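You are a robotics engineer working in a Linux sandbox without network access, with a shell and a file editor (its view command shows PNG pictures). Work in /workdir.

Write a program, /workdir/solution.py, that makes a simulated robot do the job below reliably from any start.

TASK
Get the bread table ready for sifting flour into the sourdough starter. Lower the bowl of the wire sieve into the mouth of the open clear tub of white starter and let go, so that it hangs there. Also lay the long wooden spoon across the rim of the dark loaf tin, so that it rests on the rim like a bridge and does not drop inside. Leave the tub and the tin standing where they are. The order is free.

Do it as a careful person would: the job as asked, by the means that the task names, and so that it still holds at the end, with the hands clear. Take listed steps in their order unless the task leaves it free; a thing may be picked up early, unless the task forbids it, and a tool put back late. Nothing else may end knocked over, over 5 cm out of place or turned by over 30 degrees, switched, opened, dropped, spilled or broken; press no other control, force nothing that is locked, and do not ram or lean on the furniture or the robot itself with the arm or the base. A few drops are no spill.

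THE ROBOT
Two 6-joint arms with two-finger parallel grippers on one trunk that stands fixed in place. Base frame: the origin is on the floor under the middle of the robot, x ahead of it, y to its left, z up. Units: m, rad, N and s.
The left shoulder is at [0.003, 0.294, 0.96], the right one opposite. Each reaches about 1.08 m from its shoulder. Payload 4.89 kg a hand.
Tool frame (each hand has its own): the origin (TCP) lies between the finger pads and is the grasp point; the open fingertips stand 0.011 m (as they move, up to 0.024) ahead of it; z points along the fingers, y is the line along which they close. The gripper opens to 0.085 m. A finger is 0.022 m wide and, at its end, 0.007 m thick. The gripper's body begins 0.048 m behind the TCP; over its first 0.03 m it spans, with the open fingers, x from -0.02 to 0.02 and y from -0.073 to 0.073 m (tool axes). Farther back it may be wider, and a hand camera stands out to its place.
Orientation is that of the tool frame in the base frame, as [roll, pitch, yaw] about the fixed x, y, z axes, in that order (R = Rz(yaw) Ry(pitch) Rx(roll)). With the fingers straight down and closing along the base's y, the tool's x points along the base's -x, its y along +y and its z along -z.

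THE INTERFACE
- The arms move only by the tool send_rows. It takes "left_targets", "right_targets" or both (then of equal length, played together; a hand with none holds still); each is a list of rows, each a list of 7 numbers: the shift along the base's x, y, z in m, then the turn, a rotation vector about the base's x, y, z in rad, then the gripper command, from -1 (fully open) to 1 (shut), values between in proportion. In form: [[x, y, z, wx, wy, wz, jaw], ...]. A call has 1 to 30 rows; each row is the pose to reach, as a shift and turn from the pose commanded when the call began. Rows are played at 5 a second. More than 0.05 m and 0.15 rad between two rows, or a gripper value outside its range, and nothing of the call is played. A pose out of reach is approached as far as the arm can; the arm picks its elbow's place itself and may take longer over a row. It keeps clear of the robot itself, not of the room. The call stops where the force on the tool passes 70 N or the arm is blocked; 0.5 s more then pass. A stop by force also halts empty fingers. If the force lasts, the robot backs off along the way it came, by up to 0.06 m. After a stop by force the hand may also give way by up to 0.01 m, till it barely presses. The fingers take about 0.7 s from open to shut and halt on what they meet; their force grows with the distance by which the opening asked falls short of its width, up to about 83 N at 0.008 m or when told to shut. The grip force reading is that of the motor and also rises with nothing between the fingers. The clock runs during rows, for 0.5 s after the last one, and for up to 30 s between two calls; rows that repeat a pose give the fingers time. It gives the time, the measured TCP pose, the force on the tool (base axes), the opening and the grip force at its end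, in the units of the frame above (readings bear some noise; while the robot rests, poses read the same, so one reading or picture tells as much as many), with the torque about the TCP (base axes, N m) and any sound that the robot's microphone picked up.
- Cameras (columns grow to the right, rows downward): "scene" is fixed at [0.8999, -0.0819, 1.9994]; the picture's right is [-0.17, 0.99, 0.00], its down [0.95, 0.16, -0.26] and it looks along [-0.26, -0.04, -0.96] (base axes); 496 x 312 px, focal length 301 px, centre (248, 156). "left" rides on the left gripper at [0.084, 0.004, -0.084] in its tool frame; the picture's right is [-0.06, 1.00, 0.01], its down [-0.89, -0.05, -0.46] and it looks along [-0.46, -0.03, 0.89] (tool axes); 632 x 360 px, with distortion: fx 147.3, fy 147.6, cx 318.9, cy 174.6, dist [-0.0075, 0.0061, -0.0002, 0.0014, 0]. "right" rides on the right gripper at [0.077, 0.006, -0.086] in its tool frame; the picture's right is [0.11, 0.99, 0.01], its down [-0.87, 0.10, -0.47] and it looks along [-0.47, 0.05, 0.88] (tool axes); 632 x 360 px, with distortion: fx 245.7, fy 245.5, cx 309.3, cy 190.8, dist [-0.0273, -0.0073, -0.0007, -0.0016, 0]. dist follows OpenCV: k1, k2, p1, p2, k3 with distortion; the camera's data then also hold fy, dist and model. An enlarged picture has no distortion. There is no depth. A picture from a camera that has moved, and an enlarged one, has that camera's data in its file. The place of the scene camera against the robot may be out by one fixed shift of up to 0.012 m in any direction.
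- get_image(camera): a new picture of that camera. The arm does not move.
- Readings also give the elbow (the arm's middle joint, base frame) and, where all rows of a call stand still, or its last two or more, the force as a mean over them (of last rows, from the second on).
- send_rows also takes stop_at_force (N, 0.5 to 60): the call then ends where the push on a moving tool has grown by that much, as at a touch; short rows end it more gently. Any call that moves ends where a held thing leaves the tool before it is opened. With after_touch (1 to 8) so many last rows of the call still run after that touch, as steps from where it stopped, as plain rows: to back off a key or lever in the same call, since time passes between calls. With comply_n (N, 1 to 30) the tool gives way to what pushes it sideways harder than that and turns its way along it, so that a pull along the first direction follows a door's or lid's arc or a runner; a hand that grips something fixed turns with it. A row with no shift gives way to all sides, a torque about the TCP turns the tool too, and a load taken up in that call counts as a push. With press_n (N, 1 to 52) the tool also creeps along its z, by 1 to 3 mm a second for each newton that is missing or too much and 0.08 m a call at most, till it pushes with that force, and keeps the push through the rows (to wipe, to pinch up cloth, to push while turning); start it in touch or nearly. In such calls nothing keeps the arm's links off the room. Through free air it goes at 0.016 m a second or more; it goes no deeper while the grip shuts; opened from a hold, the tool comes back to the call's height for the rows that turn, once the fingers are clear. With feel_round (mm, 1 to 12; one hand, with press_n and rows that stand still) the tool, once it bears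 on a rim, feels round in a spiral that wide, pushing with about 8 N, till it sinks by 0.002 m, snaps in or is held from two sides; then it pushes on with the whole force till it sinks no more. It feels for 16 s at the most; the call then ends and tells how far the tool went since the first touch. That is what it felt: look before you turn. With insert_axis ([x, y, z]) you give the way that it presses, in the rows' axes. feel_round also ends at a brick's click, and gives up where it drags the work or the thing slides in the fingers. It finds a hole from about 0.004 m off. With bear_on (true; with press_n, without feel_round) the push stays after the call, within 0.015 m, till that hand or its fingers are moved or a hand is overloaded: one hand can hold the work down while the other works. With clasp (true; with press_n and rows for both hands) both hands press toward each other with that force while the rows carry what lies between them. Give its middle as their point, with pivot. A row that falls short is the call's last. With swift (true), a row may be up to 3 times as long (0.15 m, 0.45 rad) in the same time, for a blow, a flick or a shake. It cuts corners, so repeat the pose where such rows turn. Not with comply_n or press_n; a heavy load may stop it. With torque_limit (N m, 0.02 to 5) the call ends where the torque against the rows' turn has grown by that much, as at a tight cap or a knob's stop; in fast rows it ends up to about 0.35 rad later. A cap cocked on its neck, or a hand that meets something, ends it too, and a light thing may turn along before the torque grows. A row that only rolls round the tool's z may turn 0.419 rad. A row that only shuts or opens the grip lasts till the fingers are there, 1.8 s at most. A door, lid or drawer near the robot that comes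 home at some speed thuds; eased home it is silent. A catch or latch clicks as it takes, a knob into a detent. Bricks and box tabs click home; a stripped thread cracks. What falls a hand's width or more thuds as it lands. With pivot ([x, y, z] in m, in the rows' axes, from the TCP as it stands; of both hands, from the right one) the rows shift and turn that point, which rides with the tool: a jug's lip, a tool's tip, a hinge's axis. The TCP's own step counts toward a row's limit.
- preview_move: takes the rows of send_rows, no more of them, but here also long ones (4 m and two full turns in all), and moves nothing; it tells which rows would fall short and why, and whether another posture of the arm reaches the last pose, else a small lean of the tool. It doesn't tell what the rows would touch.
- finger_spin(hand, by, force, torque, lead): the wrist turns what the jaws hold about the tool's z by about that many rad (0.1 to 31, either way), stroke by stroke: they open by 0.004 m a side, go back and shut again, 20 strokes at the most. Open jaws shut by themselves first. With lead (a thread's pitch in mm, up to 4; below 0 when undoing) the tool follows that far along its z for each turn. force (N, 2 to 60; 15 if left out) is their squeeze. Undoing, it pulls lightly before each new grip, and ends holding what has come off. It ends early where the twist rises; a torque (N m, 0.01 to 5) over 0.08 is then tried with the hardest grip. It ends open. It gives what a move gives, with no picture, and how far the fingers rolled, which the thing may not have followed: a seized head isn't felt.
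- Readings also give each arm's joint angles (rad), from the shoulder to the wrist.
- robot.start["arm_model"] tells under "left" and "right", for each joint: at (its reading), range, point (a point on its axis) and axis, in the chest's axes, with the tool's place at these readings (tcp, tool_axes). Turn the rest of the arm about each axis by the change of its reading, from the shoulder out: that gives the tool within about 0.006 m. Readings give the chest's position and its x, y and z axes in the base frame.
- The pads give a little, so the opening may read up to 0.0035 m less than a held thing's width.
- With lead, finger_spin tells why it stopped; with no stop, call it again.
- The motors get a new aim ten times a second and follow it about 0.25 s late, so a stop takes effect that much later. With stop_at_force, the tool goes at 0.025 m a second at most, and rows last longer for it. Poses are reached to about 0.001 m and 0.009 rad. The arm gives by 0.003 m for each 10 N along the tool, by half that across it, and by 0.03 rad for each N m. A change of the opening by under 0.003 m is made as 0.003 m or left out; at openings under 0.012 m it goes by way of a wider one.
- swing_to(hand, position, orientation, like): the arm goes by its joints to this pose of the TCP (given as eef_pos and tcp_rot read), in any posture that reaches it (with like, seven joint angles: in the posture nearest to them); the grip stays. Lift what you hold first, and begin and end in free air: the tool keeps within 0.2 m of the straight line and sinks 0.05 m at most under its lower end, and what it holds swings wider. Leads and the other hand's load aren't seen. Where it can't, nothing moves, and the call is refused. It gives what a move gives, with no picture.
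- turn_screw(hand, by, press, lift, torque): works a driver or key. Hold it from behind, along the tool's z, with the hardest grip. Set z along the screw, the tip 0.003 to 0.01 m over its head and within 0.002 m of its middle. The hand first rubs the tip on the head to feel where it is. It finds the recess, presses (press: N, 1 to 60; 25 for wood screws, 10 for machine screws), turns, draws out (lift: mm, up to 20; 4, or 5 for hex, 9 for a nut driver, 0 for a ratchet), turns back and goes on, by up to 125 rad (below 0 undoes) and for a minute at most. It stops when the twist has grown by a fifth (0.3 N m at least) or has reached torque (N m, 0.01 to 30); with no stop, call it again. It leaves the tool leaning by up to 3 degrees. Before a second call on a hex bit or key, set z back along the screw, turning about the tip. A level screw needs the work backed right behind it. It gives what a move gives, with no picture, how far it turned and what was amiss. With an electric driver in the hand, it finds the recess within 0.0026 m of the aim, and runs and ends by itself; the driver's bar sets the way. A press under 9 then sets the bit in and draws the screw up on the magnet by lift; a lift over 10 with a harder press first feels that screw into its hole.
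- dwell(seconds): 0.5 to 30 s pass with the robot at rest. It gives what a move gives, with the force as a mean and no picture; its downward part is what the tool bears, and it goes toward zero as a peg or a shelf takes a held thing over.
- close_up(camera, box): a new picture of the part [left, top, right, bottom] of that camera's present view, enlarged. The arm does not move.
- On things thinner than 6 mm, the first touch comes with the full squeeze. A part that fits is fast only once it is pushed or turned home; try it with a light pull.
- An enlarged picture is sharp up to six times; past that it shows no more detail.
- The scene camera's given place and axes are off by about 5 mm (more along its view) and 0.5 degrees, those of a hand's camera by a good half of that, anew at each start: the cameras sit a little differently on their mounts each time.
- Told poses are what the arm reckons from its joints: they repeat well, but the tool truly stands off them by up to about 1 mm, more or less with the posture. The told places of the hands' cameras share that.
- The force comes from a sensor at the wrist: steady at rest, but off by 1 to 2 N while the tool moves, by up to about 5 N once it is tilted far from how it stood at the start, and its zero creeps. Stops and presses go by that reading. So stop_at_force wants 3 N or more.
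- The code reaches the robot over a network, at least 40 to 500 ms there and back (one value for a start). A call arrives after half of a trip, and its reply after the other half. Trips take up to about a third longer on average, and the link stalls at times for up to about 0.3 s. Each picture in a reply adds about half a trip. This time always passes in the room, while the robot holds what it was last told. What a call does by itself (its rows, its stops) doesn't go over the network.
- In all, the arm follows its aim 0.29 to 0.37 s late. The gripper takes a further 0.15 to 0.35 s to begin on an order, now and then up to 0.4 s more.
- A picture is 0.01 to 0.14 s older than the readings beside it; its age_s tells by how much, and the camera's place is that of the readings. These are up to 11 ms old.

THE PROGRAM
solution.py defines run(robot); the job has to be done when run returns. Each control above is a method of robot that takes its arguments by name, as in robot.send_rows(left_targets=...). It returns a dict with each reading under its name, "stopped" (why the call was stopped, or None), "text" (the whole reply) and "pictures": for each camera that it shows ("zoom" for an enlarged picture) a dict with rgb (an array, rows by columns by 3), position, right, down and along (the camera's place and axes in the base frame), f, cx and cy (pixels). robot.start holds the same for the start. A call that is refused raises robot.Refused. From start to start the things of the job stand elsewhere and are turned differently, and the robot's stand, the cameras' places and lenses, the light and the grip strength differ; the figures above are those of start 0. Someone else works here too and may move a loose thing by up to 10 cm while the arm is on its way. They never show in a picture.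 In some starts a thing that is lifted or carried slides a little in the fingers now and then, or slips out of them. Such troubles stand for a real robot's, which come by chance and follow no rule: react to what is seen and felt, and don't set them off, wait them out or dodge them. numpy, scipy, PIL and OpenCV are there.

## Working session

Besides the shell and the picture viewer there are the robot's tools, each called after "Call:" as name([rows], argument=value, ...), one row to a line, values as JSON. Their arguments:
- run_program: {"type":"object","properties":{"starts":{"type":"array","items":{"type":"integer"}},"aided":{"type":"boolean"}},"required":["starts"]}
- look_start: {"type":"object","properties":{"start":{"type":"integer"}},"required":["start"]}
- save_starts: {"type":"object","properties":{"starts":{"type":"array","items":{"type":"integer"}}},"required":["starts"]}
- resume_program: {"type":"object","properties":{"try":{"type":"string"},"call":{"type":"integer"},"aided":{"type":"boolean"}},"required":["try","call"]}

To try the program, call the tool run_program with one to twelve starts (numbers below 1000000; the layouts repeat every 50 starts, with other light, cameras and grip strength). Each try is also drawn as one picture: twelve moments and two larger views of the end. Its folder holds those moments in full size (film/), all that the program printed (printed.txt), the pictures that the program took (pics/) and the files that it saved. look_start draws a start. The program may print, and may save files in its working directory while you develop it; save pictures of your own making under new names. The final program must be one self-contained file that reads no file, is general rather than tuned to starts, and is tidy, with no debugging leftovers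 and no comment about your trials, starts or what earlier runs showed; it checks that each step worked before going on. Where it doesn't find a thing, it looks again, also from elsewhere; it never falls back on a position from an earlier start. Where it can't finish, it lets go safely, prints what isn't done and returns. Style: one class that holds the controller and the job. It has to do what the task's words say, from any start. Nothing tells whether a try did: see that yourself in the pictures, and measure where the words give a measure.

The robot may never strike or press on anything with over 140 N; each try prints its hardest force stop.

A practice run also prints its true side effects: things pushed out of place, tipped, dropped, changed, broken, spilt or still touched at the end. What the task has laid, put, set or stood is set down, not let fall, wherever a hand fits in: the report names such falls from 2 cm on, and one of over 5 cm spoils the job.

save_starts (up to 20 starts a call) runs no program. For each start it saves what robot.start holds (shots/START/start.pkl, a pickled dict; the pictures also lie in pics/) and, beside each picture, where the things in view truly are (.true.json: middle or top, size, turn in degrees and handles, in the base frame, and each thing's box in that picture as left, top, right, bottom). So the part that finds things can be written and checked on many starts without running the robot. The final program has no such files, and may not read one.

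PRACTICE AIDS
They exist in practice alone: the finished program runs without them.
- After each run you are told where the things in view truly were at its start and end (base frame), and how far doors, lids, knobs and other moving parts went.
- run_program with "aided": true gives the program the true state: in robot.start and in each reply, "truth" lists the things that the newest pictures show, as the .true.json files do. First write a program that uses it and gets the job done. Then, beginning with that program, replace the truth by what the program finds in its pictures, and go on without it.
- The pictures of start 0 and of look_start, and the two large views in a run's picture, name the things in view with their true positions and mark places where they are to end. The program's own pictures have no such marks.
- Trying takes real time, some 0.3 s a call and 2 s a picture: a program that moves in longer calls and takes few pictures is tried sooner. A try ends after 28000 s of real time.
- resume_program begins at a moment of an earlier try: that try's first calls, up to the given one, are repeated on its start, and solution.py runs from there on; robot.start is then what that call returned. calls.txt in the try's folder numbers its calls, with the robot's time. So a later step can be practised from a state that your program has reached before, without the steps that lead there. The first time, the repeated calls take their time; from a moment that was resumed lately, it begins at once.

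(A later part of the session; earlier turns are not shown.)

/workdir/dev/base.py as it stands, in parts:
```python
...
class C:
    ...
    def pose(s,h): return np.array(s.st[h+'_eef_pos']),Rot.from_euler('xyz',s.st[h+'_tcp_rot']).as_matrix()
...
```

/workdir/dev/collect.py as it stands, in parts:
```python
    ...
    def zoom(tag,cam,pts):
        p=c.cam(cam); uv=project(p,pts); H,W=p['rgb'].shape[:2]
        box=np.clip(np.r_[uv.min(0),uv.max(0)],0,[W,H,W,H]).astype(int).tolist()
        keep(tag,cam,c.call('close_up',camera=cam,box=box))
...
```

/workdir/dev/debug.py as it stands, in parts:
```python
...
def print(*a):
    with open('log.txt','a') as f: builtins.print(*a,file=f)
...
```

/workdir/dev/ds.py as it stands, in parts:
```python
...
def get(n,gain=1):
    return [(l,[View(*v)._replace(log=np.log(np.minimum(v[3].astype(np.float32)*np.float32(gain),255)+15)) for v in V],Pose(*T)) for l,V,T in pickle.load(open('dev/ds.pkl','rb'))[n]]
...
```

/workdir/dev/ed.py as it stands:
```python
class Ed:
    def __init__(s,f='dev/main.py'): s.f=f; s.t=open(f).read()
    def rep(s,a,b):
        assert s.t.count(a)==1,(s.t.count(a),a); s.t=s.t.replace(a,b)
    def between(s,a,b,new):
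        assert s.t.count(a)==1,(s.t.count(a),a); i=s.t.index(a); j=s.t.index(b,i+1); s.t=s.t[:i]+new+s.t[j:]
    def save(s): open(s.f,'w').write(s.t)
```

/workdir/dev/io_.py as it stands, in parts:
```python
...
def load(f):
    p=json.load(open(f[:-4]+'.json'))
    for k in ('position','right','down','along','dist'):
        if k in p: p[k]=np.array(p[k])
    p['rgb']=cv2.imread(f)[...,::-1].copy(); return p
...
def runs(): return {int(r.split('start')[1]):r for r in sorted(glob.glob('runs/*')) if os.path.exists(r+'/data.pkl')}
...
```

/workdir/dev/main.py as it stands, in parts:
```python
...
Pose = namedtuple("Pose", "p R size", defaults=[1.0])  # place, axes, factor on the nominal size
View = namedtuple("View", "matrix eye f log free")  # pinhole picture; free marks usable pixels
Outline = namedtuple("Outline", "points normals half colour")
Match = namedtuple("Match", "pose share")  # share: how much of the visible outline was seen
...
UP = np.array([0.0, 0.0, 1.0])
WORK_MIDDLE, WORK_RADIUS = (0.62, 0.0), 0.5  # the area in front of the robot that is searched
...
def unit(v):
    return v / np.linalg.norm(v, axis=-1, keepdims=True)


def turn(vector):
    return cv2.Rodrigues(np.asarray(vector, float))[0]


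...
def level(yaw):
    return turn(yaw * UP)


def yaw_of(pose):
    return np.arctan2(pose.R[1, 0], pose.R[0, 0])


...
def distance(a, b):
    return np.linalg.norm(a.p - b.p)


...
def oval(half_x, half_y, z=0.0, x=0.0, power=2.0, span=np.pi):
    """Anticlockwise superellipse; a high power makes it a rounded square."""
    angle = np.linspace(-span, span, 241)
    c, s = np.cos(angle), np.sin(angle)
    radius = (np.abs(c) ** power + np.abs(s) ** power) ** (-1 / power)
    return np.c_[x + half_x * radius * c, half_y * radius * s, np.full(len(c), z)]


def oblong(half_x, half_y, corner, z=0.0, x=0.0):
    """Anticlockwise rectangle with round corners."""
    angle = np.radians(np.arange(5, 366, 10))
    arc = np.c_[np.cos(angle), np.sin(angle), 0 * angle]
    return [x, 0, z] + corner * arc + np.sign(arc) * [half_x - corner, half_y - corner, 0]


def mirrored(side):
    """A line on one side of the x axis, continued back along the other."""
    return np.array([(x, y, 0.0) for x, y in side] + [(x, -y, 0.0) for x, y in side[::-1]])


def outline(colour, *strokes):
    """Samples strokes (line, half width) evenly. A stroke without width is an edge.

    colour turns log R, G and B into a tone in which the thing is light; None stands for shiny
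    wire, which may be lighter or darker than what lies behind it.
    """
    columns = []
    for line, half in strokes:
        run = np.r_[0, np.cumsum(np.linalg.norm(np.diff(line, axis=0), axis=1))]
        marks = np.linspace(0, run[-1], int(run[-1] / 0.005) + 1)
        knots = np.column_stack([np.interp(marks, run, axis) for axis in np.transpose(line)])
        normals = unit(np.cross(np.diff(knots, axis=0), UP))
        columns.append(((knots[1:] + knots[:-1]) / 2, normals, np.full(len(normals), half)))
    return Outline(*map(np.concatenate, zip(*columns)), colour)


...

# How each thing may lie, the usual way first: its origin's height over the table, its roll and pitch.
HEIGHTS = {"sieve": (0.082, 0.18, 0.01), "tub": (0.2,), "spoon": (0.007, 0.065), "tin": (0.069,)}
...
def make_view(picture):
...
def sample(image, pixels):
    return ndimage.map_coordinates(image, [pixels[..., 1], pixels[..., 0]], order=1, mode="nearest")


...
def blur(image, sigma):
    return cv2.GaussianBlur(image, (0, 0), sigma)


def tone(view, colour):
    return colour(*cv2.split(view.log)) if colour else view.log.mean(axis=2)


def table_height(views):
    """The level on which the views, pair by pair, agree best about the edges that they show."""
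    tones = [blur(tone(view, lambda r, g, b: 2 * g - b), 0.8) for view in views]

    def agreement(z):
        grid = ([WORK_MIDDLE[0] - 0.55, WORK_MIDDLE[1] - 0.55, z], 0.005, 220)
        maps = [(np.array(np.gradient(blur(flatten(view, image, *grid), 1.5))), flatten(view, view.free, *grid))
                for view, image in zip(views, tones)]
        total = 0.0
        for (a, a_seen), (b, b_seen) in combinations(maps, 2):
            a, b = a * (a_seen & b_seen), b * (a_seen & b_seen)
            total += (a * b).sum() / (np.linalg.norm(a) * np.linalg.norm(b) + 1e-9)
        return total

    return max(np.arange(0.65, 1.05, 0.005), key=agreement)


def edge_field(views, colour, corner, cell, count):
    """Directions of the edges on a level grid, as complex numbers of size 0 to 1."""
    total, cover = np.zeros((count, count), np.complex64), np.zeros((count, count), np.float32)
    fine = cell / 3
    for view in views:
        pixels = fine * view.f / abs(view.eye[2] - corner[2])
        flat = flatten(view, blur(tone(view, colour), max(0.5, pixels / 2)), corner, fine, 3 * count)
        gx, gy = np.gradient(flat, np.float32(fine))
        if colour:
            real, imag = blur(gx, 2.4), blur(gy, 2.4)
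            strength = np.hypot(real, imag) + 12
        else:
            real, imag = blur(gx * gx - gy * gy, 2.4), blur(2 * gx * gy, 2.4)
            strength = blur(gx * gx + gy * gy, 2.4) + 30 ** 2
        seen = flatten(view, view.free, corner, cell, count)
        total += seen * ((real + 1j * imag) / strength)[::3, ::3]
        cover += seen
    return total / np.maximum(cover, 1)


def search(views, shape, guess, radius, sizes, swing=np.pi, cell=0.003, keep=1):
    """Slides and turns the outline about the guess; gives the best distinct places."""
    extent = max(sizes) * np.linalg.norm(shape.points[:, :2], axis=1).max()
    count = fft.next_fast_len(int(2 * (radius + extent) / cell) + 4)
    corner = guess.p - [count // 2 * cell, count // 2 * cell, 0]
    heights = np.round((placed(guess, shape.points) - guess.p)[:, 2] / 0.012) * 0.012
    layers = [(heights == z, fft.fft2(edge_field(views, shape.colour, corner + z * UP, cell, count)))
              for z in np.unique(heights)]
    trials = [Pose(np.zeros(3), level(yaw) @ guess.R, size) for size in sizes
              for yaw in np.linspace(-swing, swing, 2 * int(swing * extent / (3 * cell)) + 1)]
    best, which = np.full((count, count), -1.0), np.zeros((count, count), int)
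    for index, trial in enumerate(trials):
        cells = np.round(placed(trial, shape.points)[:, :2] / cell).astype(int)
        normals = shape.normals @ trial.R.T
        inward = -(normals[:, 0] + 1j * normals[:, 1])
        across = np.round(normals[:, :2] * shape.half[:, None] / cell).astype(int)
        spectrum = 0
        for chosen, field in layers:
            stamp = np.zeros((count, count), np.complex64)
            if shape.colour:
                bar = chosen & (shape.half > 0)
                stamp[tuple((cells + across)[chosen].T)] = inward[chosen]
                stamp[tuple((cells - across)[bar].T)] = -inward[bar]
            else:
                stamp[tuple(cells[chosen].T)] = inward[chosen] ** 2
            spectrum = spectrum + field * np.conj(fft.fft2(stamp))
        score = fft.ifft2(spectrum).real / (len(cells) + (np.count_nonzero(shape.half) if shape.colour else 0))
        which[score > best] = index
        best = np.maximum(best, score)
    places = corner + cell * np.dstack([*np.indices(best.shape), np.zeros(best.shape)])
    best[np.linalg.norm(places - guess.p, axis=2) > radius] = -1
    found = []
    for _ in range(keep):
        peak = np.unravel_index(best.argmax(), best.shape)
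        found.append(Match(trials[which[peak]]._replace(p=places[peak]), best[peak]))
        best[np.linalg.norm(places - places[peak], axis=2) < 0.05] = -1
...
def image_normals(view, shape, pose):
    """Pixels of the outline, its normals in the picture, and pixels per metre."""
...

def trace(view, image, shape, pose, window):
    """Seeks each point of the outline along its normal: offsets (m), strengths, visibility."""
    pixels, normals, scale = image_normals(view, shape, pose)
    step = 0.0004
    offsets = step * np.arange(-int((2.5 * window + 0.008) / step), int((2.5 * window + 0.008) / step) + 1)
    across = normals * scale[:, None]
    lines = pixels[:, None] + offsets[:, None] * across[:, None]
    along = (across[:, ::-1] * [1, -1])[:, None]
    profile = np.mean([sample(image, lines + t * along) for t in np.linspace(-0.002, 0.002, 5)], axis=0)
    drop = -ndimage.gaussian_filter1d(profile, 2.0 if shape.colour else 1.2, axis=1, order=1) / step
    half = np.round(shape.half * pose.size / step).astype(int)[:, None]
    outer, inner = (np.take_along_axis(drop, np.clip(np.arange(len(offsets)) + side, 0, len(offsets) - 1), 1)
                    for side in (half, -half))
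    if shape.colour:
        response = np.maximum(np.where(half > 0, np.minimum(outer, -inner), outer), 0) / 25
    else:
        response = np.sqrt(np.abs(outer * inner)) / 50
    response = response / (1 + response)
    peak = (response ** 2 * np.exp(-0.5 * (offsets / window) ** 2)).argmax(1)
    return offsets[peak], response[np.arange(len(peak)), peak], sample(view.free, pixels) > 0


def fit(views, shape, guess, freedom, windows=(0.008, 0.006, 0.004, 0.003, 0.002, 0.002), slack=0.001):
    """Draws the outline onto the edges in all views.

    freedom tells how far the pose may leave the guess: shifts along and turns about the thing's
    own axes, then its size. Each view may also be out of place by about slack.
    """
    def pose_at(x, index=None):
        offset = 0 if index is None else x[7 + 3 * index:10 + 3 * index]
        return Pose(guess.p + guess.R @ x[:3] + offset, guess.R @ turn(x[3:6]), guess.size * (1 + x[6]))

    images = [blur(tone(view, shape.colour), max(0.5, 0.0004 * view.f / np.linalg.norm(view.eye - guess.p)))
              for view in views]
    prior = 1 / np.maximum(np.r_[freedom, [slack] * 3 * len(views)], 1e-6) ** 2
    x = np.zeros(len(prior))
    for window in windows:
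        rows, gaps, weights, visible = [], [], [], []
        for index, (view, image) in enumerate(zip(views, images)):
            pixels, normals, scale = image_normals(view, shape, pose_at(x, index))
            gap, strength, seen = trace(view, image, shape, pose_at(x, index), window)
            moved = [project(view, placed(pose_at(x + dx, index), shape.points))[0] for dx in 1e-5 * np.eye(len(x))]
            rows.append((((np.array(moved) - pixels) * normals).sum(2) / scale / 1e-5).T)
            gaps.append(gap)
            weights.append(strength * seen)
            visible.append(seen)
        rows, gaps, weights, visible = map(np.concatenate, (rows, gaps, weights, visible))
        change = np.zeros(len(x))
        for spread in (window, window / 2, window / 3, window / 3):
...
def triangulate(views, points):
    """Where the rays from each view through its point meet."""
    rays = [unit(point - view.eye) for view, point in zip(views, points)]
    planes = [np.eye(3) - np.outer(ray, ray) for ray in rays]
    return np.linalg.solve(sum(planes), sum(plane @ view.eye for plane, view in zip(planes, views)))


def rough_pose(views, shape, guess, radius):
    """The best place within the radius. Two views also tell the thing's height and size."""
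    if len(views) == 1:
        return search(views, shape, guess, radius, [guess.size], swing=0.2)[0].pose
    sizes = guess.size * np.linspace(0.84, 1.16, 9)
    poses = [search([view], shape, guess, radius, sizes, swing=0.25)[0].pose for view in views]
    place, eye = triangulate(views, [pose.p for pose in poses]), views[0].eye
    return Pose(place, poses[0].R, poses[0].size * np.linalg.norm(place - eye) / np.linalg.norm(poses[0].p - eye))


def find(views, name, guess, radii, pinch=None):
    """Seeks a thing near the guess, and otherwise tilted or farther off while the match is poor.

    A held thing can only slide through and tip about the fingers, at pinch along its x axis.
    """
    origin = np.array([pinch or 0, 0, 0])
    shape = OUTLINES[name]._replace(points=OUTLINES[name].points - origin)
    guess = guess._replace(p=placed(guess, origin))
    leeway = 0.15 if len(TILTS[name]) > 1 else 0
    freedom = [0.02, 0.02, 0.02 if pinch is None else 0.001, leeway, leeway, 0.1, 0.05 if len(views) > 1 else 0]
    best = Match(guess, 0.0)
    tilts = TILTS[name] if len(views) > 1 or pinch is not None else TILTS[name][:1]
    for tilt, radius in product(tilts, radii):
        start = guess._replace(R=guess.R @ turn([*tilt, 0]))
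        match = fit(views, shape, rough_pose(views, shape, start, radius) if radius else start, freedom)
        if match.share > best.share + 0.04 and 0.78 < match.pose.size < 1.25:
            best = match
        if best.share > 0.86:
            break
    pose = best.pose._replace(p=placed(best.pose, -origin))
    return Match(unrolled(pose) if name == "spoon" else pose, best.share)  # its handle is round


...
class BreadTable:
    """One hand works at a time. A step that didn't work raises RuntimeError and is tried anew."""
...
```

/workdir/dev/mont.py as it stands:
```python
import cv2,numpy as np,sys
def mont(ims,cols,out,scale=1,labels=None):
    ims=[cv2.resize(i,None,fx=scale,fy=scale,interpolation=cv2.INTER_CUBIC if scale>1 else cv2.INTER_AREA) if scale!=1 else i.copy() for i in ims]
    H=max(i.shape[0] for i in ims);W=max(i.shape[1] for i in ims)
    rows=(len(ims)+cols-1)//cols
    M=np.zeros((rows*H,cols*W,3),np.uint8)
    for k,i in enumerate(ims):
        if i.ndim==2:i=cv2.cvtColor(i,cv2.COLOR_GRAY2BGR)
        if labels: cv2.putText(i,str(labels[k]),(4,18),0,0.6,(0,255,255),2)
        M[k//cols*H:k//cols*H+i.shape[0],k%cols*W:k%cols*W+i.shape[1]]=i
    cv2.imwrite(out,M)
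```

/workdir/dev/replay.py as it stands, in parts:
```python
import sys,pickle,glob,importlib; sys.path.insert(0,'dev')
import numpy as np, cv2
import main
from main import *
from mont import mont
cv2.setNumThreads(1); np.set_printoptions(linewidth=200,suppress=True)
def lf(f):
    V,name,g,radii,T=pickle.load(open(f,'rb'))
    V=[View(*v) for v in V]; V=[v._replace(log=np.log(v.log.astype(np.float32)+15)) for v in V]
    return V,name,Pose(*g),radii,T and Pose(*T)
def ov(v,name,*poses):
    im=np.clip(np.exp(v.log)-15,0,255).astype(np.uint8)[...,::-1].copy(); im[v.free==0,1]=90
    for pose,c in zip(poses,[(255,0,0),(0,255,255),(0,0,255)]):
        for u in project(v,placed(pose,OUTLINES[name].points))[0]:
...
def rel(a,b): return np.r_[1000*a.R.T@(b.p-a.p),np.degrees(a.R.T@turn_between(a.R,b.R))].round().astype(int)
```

```bash
cd /workdir && export OMP_NUM_THREADS=1 && cp dev/main.py dev/main_016.py && cat > dev/e1.py <<'E'
from ed import Ed
e=Ed()
e.rep('Outline = namedtuple("Outline", "points normals half colour")','Outline = namedtuple("Outline", "points normals half colour")  # one entry for each point')
e.between('def outline(colour, *strokes):','# How each thing may lie','''def outline(*strokes):
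    """Samples strokes (line, half width, colour) evenly. A stroke without width is an edge."""
    columns = []
    for line, half, colour in strokes:
        run = np.r_[0, np.cumsum(np.linalg.norm(np.diff(line, axis=0), axis=1))]
        marks = np.linspace(0, run[-1], int(run[-1] / 0.005) + 1)
        knots = np.column_stack([np.interp(marks, run, axis) for axis in np.transpose(line)])
        normals = unit(np.cross(np.diff(knots, axis=0), UP))
        columns.append(((knots[1:] + knots[:-1]) / 2, normals, [half] * len(normals), [colour] * len(normals)))
    return Outline(*map(np.concatenate, zip(*columns)))


# Each turns log R, G and B into a tone in which that colour is light. Only shiny wire may be
# lighter or darker than what lies behind it.
TONES = {
    "wire": lambda r, g, b: (r + g + b) / 3,
    "white": lambda r, g, b: 1.5 * r,
    "clear": lambda r, g, b: 2 * b - r,
    "beech": lambda r, g, b: -np.abs(2 * r - 1.3 * g - 0.7 * b - 1),
    "slate": lambda r, g, b: 1.7 * b - 1.2 * r - 0.6 * g,
    "table": lambda r, g, b: 2 * g - b,
}

# Origins: the middle of the sieve's ring, of the tub's and tin's rim, and of the spoon.
# x points to the sieve's handle, a tab of the tub, the spoon's head, and along the tin.
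OUTLINES = {
    "sieve": outline(
        (oval(0.0905, 0.0905), 0.0022, "wire"),
        (mirrored([(0.095, 0.0185), (0.1235, 0.0092), (0.232, 0.0128), (0.2405, 0.009), (0.244, 0.003)]),
         0.0017, "wire"),
        (mirrored([(-0.094, 0.016), (-0.1085, 0.0135), (-0.1135, 0.007)]), 0.0017, "wire")),
    "tub": outline(
        (oval(0.079, 0.079, z=-0.11, power=6), 0, "white"),
        (oval(0.094, 0.094, power=6), 0, "clear"),
        (oblong(0.0075, 0.046, 0.001, z=-0.031, x=0.1), 0, "clear"),
        (oblong(0.0075, 0.046, 0.001, z=-0.031, x=-0.1), 0, "clear")),
    "spoon": outline(
        ([(-0.139, 0, 0), (0.062, 0, 0)], 0.0054, "beech"),
        (oval(0.0415, 0.0243, x=0.108, z=0.004, span=2.85), 0, "beech"),
        (oval(-0.007, -0.0056, x=-0.14, span=1.7), 0, "beech")),
    "tin": outline((oblong(0.1235, 0.064, 0.016, z=-0.003), 0, "slate")),
}

''')
e.rep("    return colour(*cv2.split(view.log)) if colour else view.log.mean(axis=2)","    return TONES[colour](*cv2.split(view.log))")
e.rep("tone(view, lambda r, g, b: 2 * g - b)",'tone(view, "table")')
e.rep('''        if colour:
            real, imag = blur(gx, 2.4), blur(gy, 2.4)
            strength = np.hypot(real, imag) + 12
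        else:
            real, imag = blur(gx * gx - gy * gy, 2.4), blur(2 * gx * gy, 2.4)
            strength = blur(gx * gx + gy * gy, 2.4) + 30 ** 2
''','''        if colour == "wire":  # squared, so that opposite directions count alike
            real, imag = blur(gx * gx - gy * gy, 2.4), blur(2 * gx * gy, 2.4)
            strength = blur(gx * gx + gy * gy, 2.4) + 30 ** 2
        else:
            real, imag = blur(gx, 2.4), blur(gy, 2.4)
            strength = np.hypot(real, imag) + 12
''')
e.rep('''    layers = [(heights == z, fft.fft2(edge_field(views, shape.colour, corner + z * UP, cell, count)))
              for z in np.unique(heights)]
''','''    layers = [((heights == z) & (shape.colour == colour),
               fft.fft2(edge_field(views, colour, corner + z * UP, cell, count)))
              for z, colour in sorted(set(zip(heights, shape.colour)))]
    wire = shape.colour == "wire"
    bar = (shape.half > 0) & ~wire
''')
e.between('        inward = -(normals[:, 0]','        which[score > best] = index','''        inward = (-normals[:, 0] - 1j * normals[:, 1]) ** np.where(wire, 2, 1)
        across = np.round(normals[:, :2] * (bar * shape.half)[:, None] / cell).astype(int)
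        spectrum = 0
        for chosen, field in layers:
            stamp = np.zeros((count, count), np.complex64)
            stamp[tuple((cells + across)[chosen].T)] = inward[chosen]
            stamp[tuple((cells - across)[chosen & bar].T)] = -inward[chosen & bar]
            spectrum = spectrum + field * np.conj(fft.fft2(stamp))
        score = fft.ifft2(spectrum).real / (len(cells) + bar.sum())
''')
e.between('def trace(view, image','    response = response / (1 + response)','''def trace(view, images, shape, pose, window):
    """Seeks each point of the outline along its normal: offsets (m), strengths, visibility."""
    pixels, normals, scale = image_normals(view, shape, pose)
    step, wire = 0.0004, "wire" in images
    offsets = step * np.arange(-int((2.5 * window + 0.008) / step), int((2.5 * window + 0.008) / step) + 1)
    across = normals * scale[:, None]
    lines = pixels[:, None] + offsets[:, None] * across[:, None]
    strips = np.array([lines + t * (across[:, ::-1] * [1, -1])[:, None] for t in np.linspace(-0.002, 0.002, 5)])
    profile = np.zeros(lines.shape[:2])
    for colour, image in images.items():
        profile[shape.colour == colour] = sample(image, strips[:, shape.colour == colour]).mean(axis=0)
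    drop = -ndimage.gaussian_filter1d(profile, 1.2 if wire else 2.0, axis=1, order=1) / step
    half = np.round(shape.half * pose.size / step).astype(int)[:, None]
    outer, inner = (np.take_along_axis(drop, np.clip(np.arange(len(offsets)) + side, 0, len(offsets) - 1), 1)
                    for side in (half, -half))
    if wire:
        response = np.sqrt(np.abs(outer * inner)) / 50
    else:
        response = np.maximum(np.where(half > 0, np.minimum(outer, -inner), outer), 0) / 25
''')
e.rep('''    images = [blur(tone(view, shape.colour), max(0.5, 0.0004 * view.f / np.linalg.norm(view.eye - guess.p)))
              for view in views]''','''    tones = [{colour: blur(tone(view, colour), max(0.5, 0.0004 * view.f / np.linalg.norm(view.eye - guess.p)))
              for colour in set(shape.colour)} for view in views]''')
e.rep("for index, (view, image) in enumerate(zip(views, images)):","for index, (view, images) in enumerate(zip(views, tones)):")
e.rep("trace(view, image, shape, pose_at","trace(view, images, shape, pose_at")
e.between('def rough_pose(','def find(','''def rough_poses(views, shape, guess, radius):
    """The best places within the radius. Two views that agree also tell the thing's height and size."""
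    if not radius:
        return [guess]
    if len(views) == 1:
        return [search(views, shape, guess, radius, [guess.size], swing=0.2)[0].pose]
    sizes = guess.size * np.linspace(0.84, 1.16, 9)
    matches = [search([view], shape, guess, radius, sizes, swing=0.25)[0] for view in views]
    first, eye = matches[0].pose, views[0].eye
    place = triangulate(views, [match.pose.p for match in matches])
    return [Pose(place, first.R, first.size * np.linalg.norm(place - eye) / np.linalg.norm(first.p - eye)),
            max(matches, key=itemgetter(1)).pose]


''')
e.rep('''        start = guess._replace(R=guess.R @ turn([*tilt, 0]))
        match = fit(views, shape, rough_pose(views, shape, start, radius) if radius else start, freedom)
        if match.share > best.share + 0.04 and 0.78 < match.pose.size < 1.25:
            best = match
''','''        for start in rough_poses(views, shape, guess._replace(R=guess.R @ turn([*tilt, 0])), radius):
            match = fit(views, shape, start, freedom)
            if match.share > best.share + 0.04 and 0.78 < match.pose.size < 1.25:
                best = match
''')
e.save()
E
python dev/e1.py
cat > dev/u3.py <<'E'
from ds import *
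import time
var=sys.argv[1]
VAR={'a':(lambda r,g,b:1.5*r,lambda r,g,b:2*b-r),'b':(lambda r,g,b:2*r,lambda r,g,b:2.6*b-1.6*r),'c':(lambda r,g,b:1.5*r,lambda r,g,b:3*b-r-g),'o':(lambda r,g,b:2*b-r,lambda r,g,b:2*b-r),
 'd':(lambda r,g,b:r,lambda r,g,b:2.6*b-1.3*r)}
for var in sys.argv[1]:
  TONES['white'],TONES['clear']=VAR[var]
  for gain in (1,1.15):
    rng=np.random.default_rng(0); S=[];F=[];E=[]
    for l,V,T in get('tub',gain):
        g=Pose(T.p+rng.normal(0,.01,3),T.R@level(rng.normal(0,.04)),T.size*rng.uniform(.95,1.05))
        m=find(V,'tub',g,(.04,.12)); S.append((round(float(m.share),2),l)); E.append(rel(T,m.pose)[:3])
        a=rng.uniform(0,6.3); g=Pose(T.p+rng.uniform(.06,.2)*np.array([np.cos(a),np.sin(a),0]),T.R@level(rng.choice([0,rng.uniform(-1.5,1.5)])),T.size)
        m=find(V,'tub',g,(.04,))
        if distance(m.pose,T)>.02: F.append(m.share)
    E=np.array(E)
    print(var,gain,'med',np.median([s for s,_ in S]),sorted(S)[:5],'maxerr',np.abs(E).max(0),'z',E[:,2].mean().round(1),E[:,2].std().round(1),'false',np.round(sorted(F)[-4:],2),flush=True)
E
(python dev/u3.py oad > dev/o1.txt &  python dev/u3.py bc > dev/o2.txt; wait; cat dev/o1.txt dev/o2.txt)
```

```text
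o 1 med 0.92 [(0.62, '016:74'), (0.65, '013:62'), (0.71, 'o35'), (0.72, '012:60'), (0.73, '016:75')] maxerr [6 6 8] z -0.1 3.0 false [0.4  0.41 0.45 0.47]
o 1.15 med 0.78 [(0.37, '016:74'), (0.46, '013:62'), (0.52, 'o35'), (0.58, '012:61'), (0.59, '012:50')] maxerr [7 6 8] z -0.4 2.9 false [0.37 0.37 0.37 0.47]
a 1 med 0.95 [(0.86, '012:60'), (0.88, '012:61'), (0.88, '016:74'), (0.9, '012:59'), (0.9, '013:67')] maxerr [7 6 8] z 0.1 3.0 false [0.4  0.41 0.42 0.46]
a 1.15 med 0.94 [(0.65, '016:74'), (0.76, '012:61'), (0.79, '013:62'), (0.79, 'o35'), (0.83, '012:60')] maxerr [7 6 8] z 0.0 3.0 false [0.41 0.42 0.42 0.48]
d 1 med 0.95 [(0.86, '012:61'), (0.87, '012:60'), (0.91, '013:67'), (0.91, '016:74'), (0.92, '013:69')] maxerr [7 6 8] z -0.0 2.9 false [0.42 0.42 0.43 0.46]
d 1.15 med 0.95 [(0.67, '016:74'), (0.76, '012:61'), (0.8, '013:62'), (0.81, '016:81'), (0.82, 'o35')] maxerr [7 6 8] z -0.1 2.9 false [0.42 0.42 0.43 0.5 ]
b 1 med 0.95 [(0.88, '012:60'), (0.89, '012:61'), (0.9, '016:74'), (0.91, '013:67'), (0.93, '012:52')] maxerr [7 6 8] z -0.0 2.9 false [0.45 0.45 0.46 0.49]
b 1.15 med 0.95 [(0.72, '016:74'), (0.8, '012:61'), (0.81, '013:62'), (0.83, 'o35'), (0.85, '012:60')] maxerr [7 6 8] z 0.0 3.0 false [0.43 0.46 0.47 0.5 ]
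c 1 med 0.95 [(0.88, '012:60'), (0.88, '012:61'), (0.9, '016:74'), (0.92, '013:67'), (0.93, '013:62')] maxerr [7 6 8] z -0.1 2.9 false [0.43 0.44 0.45 0.49]
c 1.15 med 0.95 [(0.69, '016:74'), (0.75, '012:61'), (0.79, '013:62'), (0.81, 'o35'), (0.83, '016:81')] maxerr [7 6 8] z -0.0 3.0 false [0.43 0.45 0.46 0.51]
```

```bash
cd /workdir && export OMP_NUM_THREADS=1 && cat > dev/e2.py <<'E'
from ed import Ed
e=Ed()
e.rep('lambda r, g, b: 1.5 * r,','lambda r, g, b: 2 * r,')
e.rep('"clear": lambda r, g, b: 2 * b - r,','"clear": lambda r, g, b: 2.6 * b - 1.6 * r,')
e.save()
E
python dev/e2.py
cat > dev/u4.py <<'E'
from ds import *
def spoil(v,gain,sig,noise,rng):
    im=np.exp(v.log)-15
    if sig: im=blur(im,sig)
    im=np.clip(im*np.float32(gain)+rng.normal(0,noise,im.shape),0,255).astype(np.float32)
    return v._replace(log=np.log(im+15))
if __name__=='__main__':
 for n in sys.argv[1:]:
  L=get(n)
  for gain,sig,noise in ((1,0,0),(1.15,0,0),(.7,0,2),((1.12,1,.9),0,0),((.9,1,1.12),0,0),(1,.8,4)):
    rng=np.random.default_rng(0); S=[];E=[]
    for l,V,T in L:
        V=[spoil(v,gain,sig,noise,rng) for v in V]
        g=Pose(T.p+rng.normal(0,.01,3),level(yaw_of(T)+rng.normal(0,.04)),T.size*rng.uniform(.95,1.05))
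        m=find(V,n,g,(.04,.12)); S.append((round(float(m.share),2),l)); E.append(rel(T,m.pose)[:3])
    E=np.array(E)
    print(n,gain,sig,noise,'med',np.median([s for s,_ in S]),sorted(S)[:4],'maxerr',np.abs(E).max(0),flush=True)
E
(python dev/u4.py sieve tin > dev/o1.txt &  python dev/u4.py spoon tub > dev/o2.txt; wait; cat dev/o1.txt dev/o2.txt)
```

```text
sieve 1 0 0 med 0.96 [(0.85, 'o35'), (0.87, 'o30'), (0.88, '012:55'), (0.89, '013:71')] maxerr [ 6  8 11]
sieve 1.15 0 0 med 0.94 [(0.75, 'o35'), (0.79, 'o30'), (0.81, 'o28'), (0.82, 'o37')] maxerr [ 6  8 11]
sieve 0.7 0 2 med 0.96 [(0.85, 'o35'), (0.86, '013:71'), (0.87, '012:55'), (0.87, '013:73')] maxerr [ 6  8 11]
sieve (1.12, 1, 0.9) 0 0 med 0.96 [(0.82, 'o35'), (0.84, 'o30'), (0.87, 'o37'), (0.88, '012:55')] maxerr [ 6  8 11]
sieve (0.9, 1, 1.12) 0 0 med 0.96 [(0.84, 'o30'), (0.84, 'o35'), (0.86, 'o37'), (0.87, '012:55')] maxerr [ 6  8 11]
sieve 1 0.8 4 med 0.89 [(0.68, '013:71'), (0.71, 'o35'), (0.77, '012:55'), (0.77, 'o30')] maxerr [ 6  8 11]
tin 1 0 0 med 1.0 [(1.0, '012:50'), (1.0, '012:51'), (1.0, '012:52'), (1.0, '012:53')] maxerr [ 6  6 11]
tin 1.15 0 0 med 1.0 [(1.0, '012:50'), (1.0, '012:51'), (1.0, '012:52'), (1.0, '012:53')] maxerr [ 6  6 10]
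tin 0.7 0 2 med 1.0 [(1.0, '012:50'), (1.0, '012:51'), (1.0, '012:52'), (1.0, '012:53')] maxerr [ 6  6 11]
tin (1.12, 1, 0.9) 0 0 med 1.0 [(1.0, '012:50'), (1.0, '012:51'), (1.0, '012:52'), (1.0, '012:53')] maxerr [ 6  6 10]
tin (0.9, 1, 1.12) 0 0 med 1.0 [(1.0, '012:50'), (1.0, '012:51'), (1.0, '012:52'), (1.0, '012:53')] maxerr [ 6  6 11]
tin 1 0.8 4 med 1.0 [(1.0, '012:50'), (1.0, '012:51'), (1.0, '012:52'), (1.0, '012:53')] maxerr [ 6  6 11]
spoon 1 0 0 med 0.99 [(0.96, '016:82'), (0.96, 'o30'), (0.97, '016:74'), (0.97, '016:78')] maxerr [5 6 9]
spoon 1.15 0 0 med 0.98 [(0.92, '016:74'), (0.95, '013:62'), (0.96, '012:57'), (0.96, '016:78')] maxerr [ 8  6 11]
spoon 0.7 0 2 med 0.98 [(0.96, '016:82'), (0.97, '016:74'), (0.97, '016:78'), (0.97, '016:83')] maxerr [5 6 9]
spoon (1.12, 1, 0.9) 0 0 med 0.99 [(0.95, '016:74'), (0.96, '013:71'), (0.96, '016:78'), (0.96, '016:82')] maxerr [ 7  6 10]
spoon (0.9, 1, 1.12) 0 0 med 0.98 [(0.96, '012:53'), (0.96, '016:82'), (0.96, 'o30'), (0.97, '012:61')] maxerr [5 7 9]
spoon 1 0.8 4 med 0.99 [(0.97, '016:74'), (0.97, '016:83'), (0.98, '012:59'), (0.98, '012:60')] maxerr [5 7 9]
tub 1 0 0 med 0.95 [(0.87, '012:60'), (0.89, '012:61'), (0.9, '016:74'), (0.92, '013:67')] maxerr [7 6 8]
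tub 1.15 0 0 med 0.95 [(0.7, '016:74'), (0.79, '012:61'), (0.82, '013:62'), (0.83, 'o35')] maxerr [7 6 8]
tub 0.7 0 2 med 0.95 [(0.87, '012:60'), (0.89, '012:61'), (0.9, '016:74'), (0.91, '013:67')] maxerr [7 6 8]
tub (1.12, 1, 0.9) 0 0 med 0.95 [(0.86, '012:60'), (0.88, '016:74'), (0.89, 'o35'), (0.9, '012:61')] maxerr [7 6 8]
tub (0.9, 1, 1.12) 0 0 med 0.95 [(0.84, '012:61'), (0.84, '013:62'), (0.85, '012:60'), (0.85, '016:74')] maxerr [7 6 8]
tub 1 0.8 4 med 0.95 [(0.89, '012:60'), (0.9, '012:61'), (0.9, '016:74'), (0.91, '013:67')] maxerr [7 6 8]
```

```bash
cd /workdir && export OMP_NUM_THREADS=1 && ls runs/016_start75/pics | head -30; ls runs/012_start55/pics | head -24; cat runs/016_start75/printed.txt | head -30; ls runs; grep -c "feel" runs/016_*/log.txt; grep -h -B3 -A3 "feel" runs/016_start80/log.txt | tail -40
```

```text
000_left.json
000_left.png
000_right.json
000_right.png
000_scene.json
000_scene.png
004_scene.json
004_scene.png
005_left.json
005_left.png
006_right.json
006_right.png
007_zoom.json
007_zoom.png
008_zoom.json
008_zoom.png
009_zoom.json
009_zoom.png
010_zoom.json
010_zoom.png
011_zoom.json
011_zoom.png
012_zoom.json
012_zoom.png
015_zoom.json
015_zoom.png
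017_zoom.json
017_zoom.png
020_zoom.json
020_zoom.png
000_left.json
000_left.png
000_right.json
000_right.png
000_scene.json
000_scene.png
004_zoom.json
004_zoom.png
005_zoom.json
005_zoom.png
006_zoom.json
006_zoom.png
007_zoom.json
007_zoom.png
008_zoom.json
008_zoom.png
009_zoom.json
009_zoom.png
010_scene.json
010_scene.png
012_zoom.json
012_zoom.png
014_zoom.json
014_zoom.png
Done: the sieve hanging in the starter tub. | Done: the spoon lying across the loaf tin. | END calls 85 clock 136.5 cpu 8 | 
003_start0
004_start0
005_start0
006_start1
007_start0
007_start10
007_start11
007_start12
007_start2
007_start3
007_start4
007_start5
007_start6
007_start7
007_start8
007_start9
008_start13
008_start14
009_start15
009_start16
009_start17
009_start18
009_start19
009_start20
009_start21
009_start22
009_start23
009_start24
009_start25
009_start26
010_start27
010_start28
010_start29
010_start30
010_start31
010_start32
010_start33
010_start34
010_start35
010_start36
010_start37
010_start38
011_start50
011_start65
012_start50
012_start51
012_start52
012_start53
012_start54
012_start55
012_start56
012_start57
012_start58
012_start59
012_start60
012_start61
013_start62
013_start63
013_start64
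013_start65
013_start66
013_start67
013_start68
013_start69
013_start70
013_start71
013_start72
013_start73
016_start72
016_start74
016_start75
016_start76
016_start77
016_start78
016_start79
016_start80
016_start81
016_start82
016_start83
016_start84
runs/016_start72/log.txt:5
runs/016_start74/log.txt:3
runs/016_start75/log.txt:4
runs/016_start76/log.txt:5
runs/016_start77/log.txt:4
runs/016_start78/log.txt:4
runs/016_start79/log.txt:4
runs/016_start80/log.txt:4
runs/016_start81/log.txt:4
runs/016_start82/log.txt:4
runs/016_start83/log.txt:4
runs/016_start84/log.txt:4
[19] plan right along[0.147] side[0] lean[0] seat[0. 0.] (0s)
[23] grip 0.054 -> 0.0543 0.0 (0s)
[24] glance right sieve share 0.93 p [0.492 0.055 0.992] rpy [   0    5 -129] size 1.03 ERR [-1 -3 -2] 1% (0s)
[26] feel False short -0 (0s)
[27] glance right sieve share 0.99 p [0.492 0.056 0.996] rpy [  -2    6 -129] size 1.03 ERR [-1 -2  2] 1% (0s)
[28] grip 0 -> 0.0267 64.5 (0s)
[28] route right 48 [8, 37, 1] top 0.270
[33] glance right tub share 0.72 p [ 0.632 -0.25   1.116] rpy [  0   0 139] size 1.02 ERR [-3  2  5] 0% (0s)
[34] glance scene tub share 0.66 p [ 0.63  -0.261  1.11 ] rpy [  0   0 139] size 1.02 ERR [-5 -9 -1] 0% (0s)
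[35] glance right sieve share 1.00 p [ 0.64  -0.253  1.267] rpy [  0   0 138] size 1.03 ERR [ 3  0 20] 1% (0s)
[38] feel True short 28 (0s)
[39] grip 0.054 -> 0.054 0.0 (0s)
[45] measure right sieve share 0.96 p [ 0.642 -0.255  1.122] rpy [  0   0 138] size 1.02 ERR [ 7 -2 20] -0% (0s)
[50] measure left tin share 1.00 p [0.807 0.034 0.991] rpy [   0    0 -120] size 1.13 ERR [3 1 5] 0% (0s)
--
[55] plan left along[0.02] side[3.142] lean[0] seat[ 0.    -1.571] (1s)
[59] grip 0.043 -> 0.0432 0.1 (0s)
[60] glance left spoon share 1.00 p [0.416 0.212 0.919] rpy [ 0  1 55] size 1.13 ERR [-1 -4  4] 0% (0s)
[62] feel True short 9 (0s)
[64] glance left spoon share 1.00 p [0.416 0.212 0.917] rpy [ 0  1 55] size 1.13 ERR [-1 -4  2] 0% (0s)
[65] grip 0 -> 0.0124 64.7 (0s)
[65] route left 27 [5, 13, 1] top 0.155
[69] glance left tin share 0.91 p [0.808 0.034 0.99 ] rpy [   0    0 -120] size 1.13 ERR [4 1 4] 0% (0s)
[70] glance left spoon share 1.00 p [0.808 0.037 1.059] rpy [  0   0 150] size 1.13 ERR [ 4 -1  3] 0% (0s)
[72] feel True short 27 (0s)
[73] grip 0.043 -> 0.0429 0.0 (0s)
[79] measure left spoon share 0.89 p [0.809 0.036 0.997] rpy [  0   1 150] size 1.13 ERR [5 0 5] 1% (0s)
[81] glance scene sieve share 0.98 p [ 0.636 -0.26   1.119] rpy [  1   0 139] size 1.02 ERR [ 0 -7 17] -0% (0s)
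```

```bash
cd /workdir && export OMP_NUM_THREADS=1 && cat > dev/u5.py <<'E'
from ds import *
import io_
from u4 import spoil
TR={n:{l:T for l,V,T in get(n)} for n in OUTLINES}
old=io_.runs()
def tiles(l):
    r=old[int(l[1:])] if l[0]=='o' else 'runs/'+l.replace(':','_start')
    P=[io_.load(f) for f in sorted(glob.glob(r+'/pics/*zoom.png'))[:8]]
    return [make_view(p) for p in P if p['position'][2]>1.7][:6]
for n in sys.argv[1:]:
  for gain in (1,1.2):
    R=[]
    for l,T in TR[n].items():
        V=[spoil(v,gain,0,0,np.random) for v in tiles(l)]
        if len(V)<6: continue
        b=BreadTable.__new__(BreadTable); t=TR['tub'][l]; table=t.p[2]-.2*t.size
        m=search(V,OUTLINES[n],Pose(np.r_[WORK_MIDDLE,table+HEIGHTS[n][0]],np.eye(3)),WORK_RADIUS,(0.89,0.95,1.02,1.1),cell=.004,keep=2)
        R.append((round(float(m[0].share/m[1].share),2),l,round(float(m[0].share),2),int(1000*distance(m[0].pose,T))))
    print(n,gain,len(R),sorted(R)[:6],'maxerr',max(r[3] for r in R),flush=True)
E
(python dev/u5.py tub tin > dev/o1.txt &  python dev/u5.py sieve spoon > dev/o2.txt; wait; cat dev/o1.txt dev/o2.txt)
```

```text
tub 1 62 [(1.44, 'o14', 0.55, 24), (1.46, 'o32', 0.45, 19), (1.47, '013:73', 0.56, 20), (1.54, '016:77', 0.53, 34), (1.62, '016:78', 0.55, 29), (1.63, 'o19', 0.62, 18)] maxerr 34
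tub 1.2 62 [(1.03, 'o24', 0.33, 232), (1.16, 'o32', 0.34, 23), (1.27, 'o14', 0.49, 24), (1.34, '016:78', 0.44, 29), (1.34, 'o37', 0.41, 11), (1.37, 'o38', 0.38, 23)] maxerr 232
tin 1 61 [(1.47, 'o21', 0.74, 21), (1.48, '012:59', 0.73, 5), (1.48, 'o17', 0.76, 2), (1.5, '013:69', 0.76, 19), (1.5, '016:80', 0.76, 14), (1.51, '016:84', 0.68, 11)] maxerr 25
tin 1.2 61 [(1.47, 'o21', 0.74, 21), (1.49, '013:69', 0.76, 19), (1.5, '012:59', 0.73, 5), (1.51, '013:64', 0.68, 5), (1.51, 'o17', 0.75, 2), (1.52, '013:67', 0.78, 25)] maxerr 25
sieve 1 62 [(1.24, '016:79', 0.53, 12), (1.27, 'o16', 0.54, 12), (1.3, 'o32', 0.57, 10), (1.31, '016:78', 0.58, 17), (1.32, '013:64', 0.62, 10), (1.33, '012:56', 0.66, 24)] maxerr 24
sieve 1.2 62 [(1.11, 'o32', 0.43, 335), (1.13, 'o24', 0.46, 10), (1.14, 'o25', 0.5, 10), (1.15, '016:79', 0.43, 450), (1.15, '016:81', 0.46, 4), (1.16, '016:78', 0.44, 341)] maxerr 450
spoon 1 61 [(1.18, 'o37', 0.64, 9), (1.21, '016:83', 0.73, 7), (1.22, '012:58', 0.67, 9), (1.25, '013:64', 0.63, 12), (1.28, 'o31', 0.65, 16), (1.29, 'o33', 0.71, 10)] maxerr 25
spoon 1.2 61 [(1.0, 'o34', 0.5, 394), (1.09, 'o30', 0.53, 8), (1.09, 'o31', 0.47, 16), (1.11, 'o37', 0.61, 11), (1.15, 'o28', 0.56, 15), (1.16, 'o20', 0.46, 8)] maxerr 394
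```

```bash
cd /workdir && export OMP_NUM_THREADS=1 && cat > dev/u6.py <<'E'
from ds import *
import re
TR={n:{l:T for l,V,T in get(n)} for n in OUTLINES}
print(np.round(sorted(TR['sieve'][l].size/TR['tub'][l].size for l in TR['tub']),3))
print(np.round(sorted(TR['spoon'][l].size/TR['tin'][l].size for l in TR['tin']),3))
out={'sieve':[],'spoon':[]}
for f in sorted(glob.glob('runs/01[2-9]*/log.txt')):
    held=False
    for line in open(f):
        if ' grip ' in line: held=' grip 0 ' in line
        m=re.search(r'glance \w+ (sieve|spoon)',line)
        if m: n=m[1]
        m=re.search(r'feel (\w+) short (\S+)',line)
        if m and held: out[n].append((int(m[2])-30,f[5:16]))
for n in out: print(n,[a for a,_ in sorted(out[n])],sorted(out[n])[-8:])
E
python dev/u6.py
```

```text
[0.998 0.999 0.999 0.999 0.999 0.999 1.    1.    1.    1.    1.    1.    1.    1.001 1.001 1.001 1.001 1.001 1.001 1.001 1.001 1.001 1.001 1.001 1.001 1.001 1.001 1.001 1.001 1.001 1.001 1.001 1.001
 1.001 1.001 1.001 1.001 1.001 1.001 1.001 1.001 1.002 1.002 1.002 1.002 1.002 1.002 1.002 1.002 1.002 1.002 1.003 1.003 1.003 1.003 1.003 1.003 1.003 1.004 1.004 1.004 1.004]
[0.998 0.998 0.998 0.998 0.998 0.998 0.998 0.999 0.999 0.999 0.999 0.999 0.999 0.999 0.999 1.    1.    1.    1.    1.    1.    1.    1.    1.    1.    1.    1.    1.    1.    1.    1.    1.001 1.001
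 1.001 1.001 1.001 1.001 1.001 1.001 1.001 1.001 1.001 1.001 1.001 1.002 1.002 1.002 1.002 1.002 1.003 1.003 1.003 1.003 1.003 1.003 1.004 1.004 1.004 1.004 1.004 1.004]
sieve [-8, -7, -5, -4, -4, -3, -3, -3, -3, -2, -2, -2, -2, -2, -2, -1, -1, -1, -1, 0, 0, 0, 0, 0, 0, 0, 0, 3, 5, 8, 8, 11, 11, 11, 15, 18, 31] [(8, '012_start51'), (8, '012_start52'), (11, '012_start53'), (11, '016_start76'), (11, '016_start78'), (15, '013_start64'), (18, '012_start58'), (31, '012_start58')]
spoon [-5, -5, -5, -5, -4, -4, -4, -3, -3, -3, -3, -3, -2, -2, -2, -2, -2, -2, -2, -2, -2, -1, -1, -1, 0, 1, 1, 1, 2, 2, 2, 4, 4, 6, 17, 17, 27, 28, 29, 30, 30, 31, 31, 31, 31, 32, 33, 33, 33] [(31, '013_start67'), (31, '013_start67'), (31, '013_start67'), (31, '013_start67'), (32, '012_start51'), (33, '012_start51'), (33, '013_start67'), (33, '013_start67')]
```

```bash
cd /workdir && grep -h -v "^\[" runs/01[1-6]*/log.txt | sed 's/END.*//' | sort | uniq -c; cat > dev/u7.py <<'E'
from replay import *
for r in sorted(glob.glob('runs/01[2-9]*')+glob.glob('runs/0[2-9]*')):
    if len(sys.argv)>1 and r[5:8]<sys.argv[1]: continue
    held=False; o=[]
    for line in open(r+'/log.txt'):
        w=line.split()
        if ' grip ' in line: held=' grip 0 ' in line
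        if held and w[1]=='glance' and w[3] in('sieve','spoon') and w[2]!='scene':
            V,name,g,radii,T=lf(r+f'/find{int(w[0][1:-1]):03d}.pkl')
            m=find(V,name,g,(0,.025),radii[1] if isinstance(radii[0],tuple) else (.147 if name=='sieve' else .02))
            o.append(f'{name} {m.share:.2f} {rel(g,m.pose)}')
    print(r[5:],*o)
E
export OMP_NUM_THREADS=1; python dev/u7.py
```

```text
     38 
     37 Done: the sieve hanging in the starter tub.
     35 Done: the spoon lying across the loaf tin.
      1 NOT done: the sieve hanging in the starter tub.
      3 NOT done: the spoon lying across the loaf tin.
     14 Setback: the left hand finds no free way
      7 Setback: the tin is nowhere to be seen
      6 Setback: the tub is nowhere to be seen
      2 Stopped: the left hand finds no free way
012_start50 sieve 0.98 [-1  2 -1 -2  0  0] spoon 0.99 [-1 -1  0  0  1  1]
012_start51 sieve 0.97 [0 1 0 0 0 0] spoon 0.76 [-2  5  1  0  2  0]
012_start52 sieve 0.99 [ 1  1 -2 -1 -1 -1] spoon 1.00 [ 0 -5  0  0  0  0]
012_start53 sieve 0.92 [-1  1  0 -1  0  0] spoon 0.94 [0 0 0 0 0 0]
012_start54 sieve 0.98 [ 0  1  0 -1  0 -1] spoon 0.86 [0 3 0 0 0 0]
012_start55 sieve 0.96 [ 0 -2  1  0  0  1] spoon 0.89 [-1 -1  0  0  0  0]
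012_start56 sieve 0.95 [0 0 0 0 0 0] spoon 1.00 [-2  0 -1  0 -3  0]
012_start57 sieve 0.94 [-1  2 -2  0 -1  0] spoon 0.86 [0 0 0 0 0 0]
012_start58 sieve 0.94 [ 0 -4  1  2  0  0] spoon 1.00 [-1 -1  0  0  0  0]
012_start59 sieve 1.00 [ 0 -1  1  0  0  1] spoon 0.66 [-1  0  0  0  1  0]
012_start60 sieve 1.00 [-1 -3 -1  1  0  0] spoon 0.92 [ 0 -2  0  0  0  0]
012_start61 sieve 0.96 [1 4 5 1 2 0] spoon 1.00 [ 0 -2  0  0  0  0]
013_start62 sieve 0.99 [-1 -5  0  2  0 -1] spoon 1.00 [0 0 0 0 0 0]
013_start63 sieve 0.98 [ 0  1 -2 -1 -1 -1] spoon 1.00 [-1  2  0  0  0  0]
013_start64 sieve 1.00 [-1  0 -2  0 -1  0] spoon 1.00 [-1 -3 -1  0 -2  0]
013_start65 sieve 0.98 [ 0  1 -2 -1 -1  0] spoon 1.00 [ 0  2  0  0 -1  0]
013_start66 sieve 1.00 [-1  3 -3  0 -1  0] spoon 1.00 [ 0 -1  0  0  0  0]
013_start67 sieve 0.92 [-1  0  0  0  0  0] spoon 0.32 [ 28  -2  -4   0 -14  -3] spoon 1.00 [ 0 -1  0  0  0  0]
013_start68 sieve 0.95 [ 0 -1 -2  1 -1  1] spoon 1.00 [-1  2  0  0  0  0]
013_start69 sieve 1.00 [-1  0 -2  0 -1  0] spoon 1.00 [ 0 -1  0  0  0  0]
013_start70 sieve 0.98 [-1 -1 -1  1 -1  0] spoon 1.00 [-1  0  0  0  0  0]
013_start71 sieve 0.98 [ 1 -1 -2  0 -1  0] spoon 1.00 [0 1 0 0 0 0]
013_start72 sieve 1.00 [-1  0  1  0  0  0]
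013_start73 sieve 0.98 [ 0  0 -1  0  0  0] spoon 1.00 [-1  1  0  0  0  0]
016_start72 sieve 0.96 [-1  2  1 -1  1  0] spoon 1.00 [-1 -1 -1  0 -1  0]
016_start74 spoon 0.86 [ 0  0  0  0 -1  0]
016_start75 sieve 0.98 [ 0  1  0 -1  0 -1] spoon 1.00 [-1  0  0  0  0  0]
016_start76 sieve 0.97 [ 0  0 -2  1 -1  1] spoon 1.00 [-1  3 -1  0 -1  0]
016_start77 sieve 0.95 [ 0 -1 -1  2  0 -1] spoon 1.00 [ 0 -3  0  0  0  0]
016_start78 sieve 1.00 [-1 -1 -1  1  0 -1] spoon 1.00 [ 0 -3  0  0 -1 -1]
016_start79 sieve 1.00 [ 0  0 -1  1  0 -1] spoon 1.00 [ 0  1 -1  0 -2  0]
016_start80 sieve 1.00 [-1  1  0  0  0  0] spoon 1.00 [ 0 -3  0  0  0  0]
016_start81 sieve 0.96 [ 0  0 -2  0 -1 -2] spoon 1.00 [-1  0  0  0  0  0]
016_start82 sieve 0.97 [ 0 -4 -2  1 -1  0] spoon 1.00 [ 0 -2  0  0  0  0]
016_start83 sieve 0.98 [ 2 -1 -1  1  0  0] spoon 1.00 [0 3 0 0 0 0]
016_start84 sieve 0.95 [0 1 0 0 0 0] spoon 1.00 [0 0 0 0 0 0]
```

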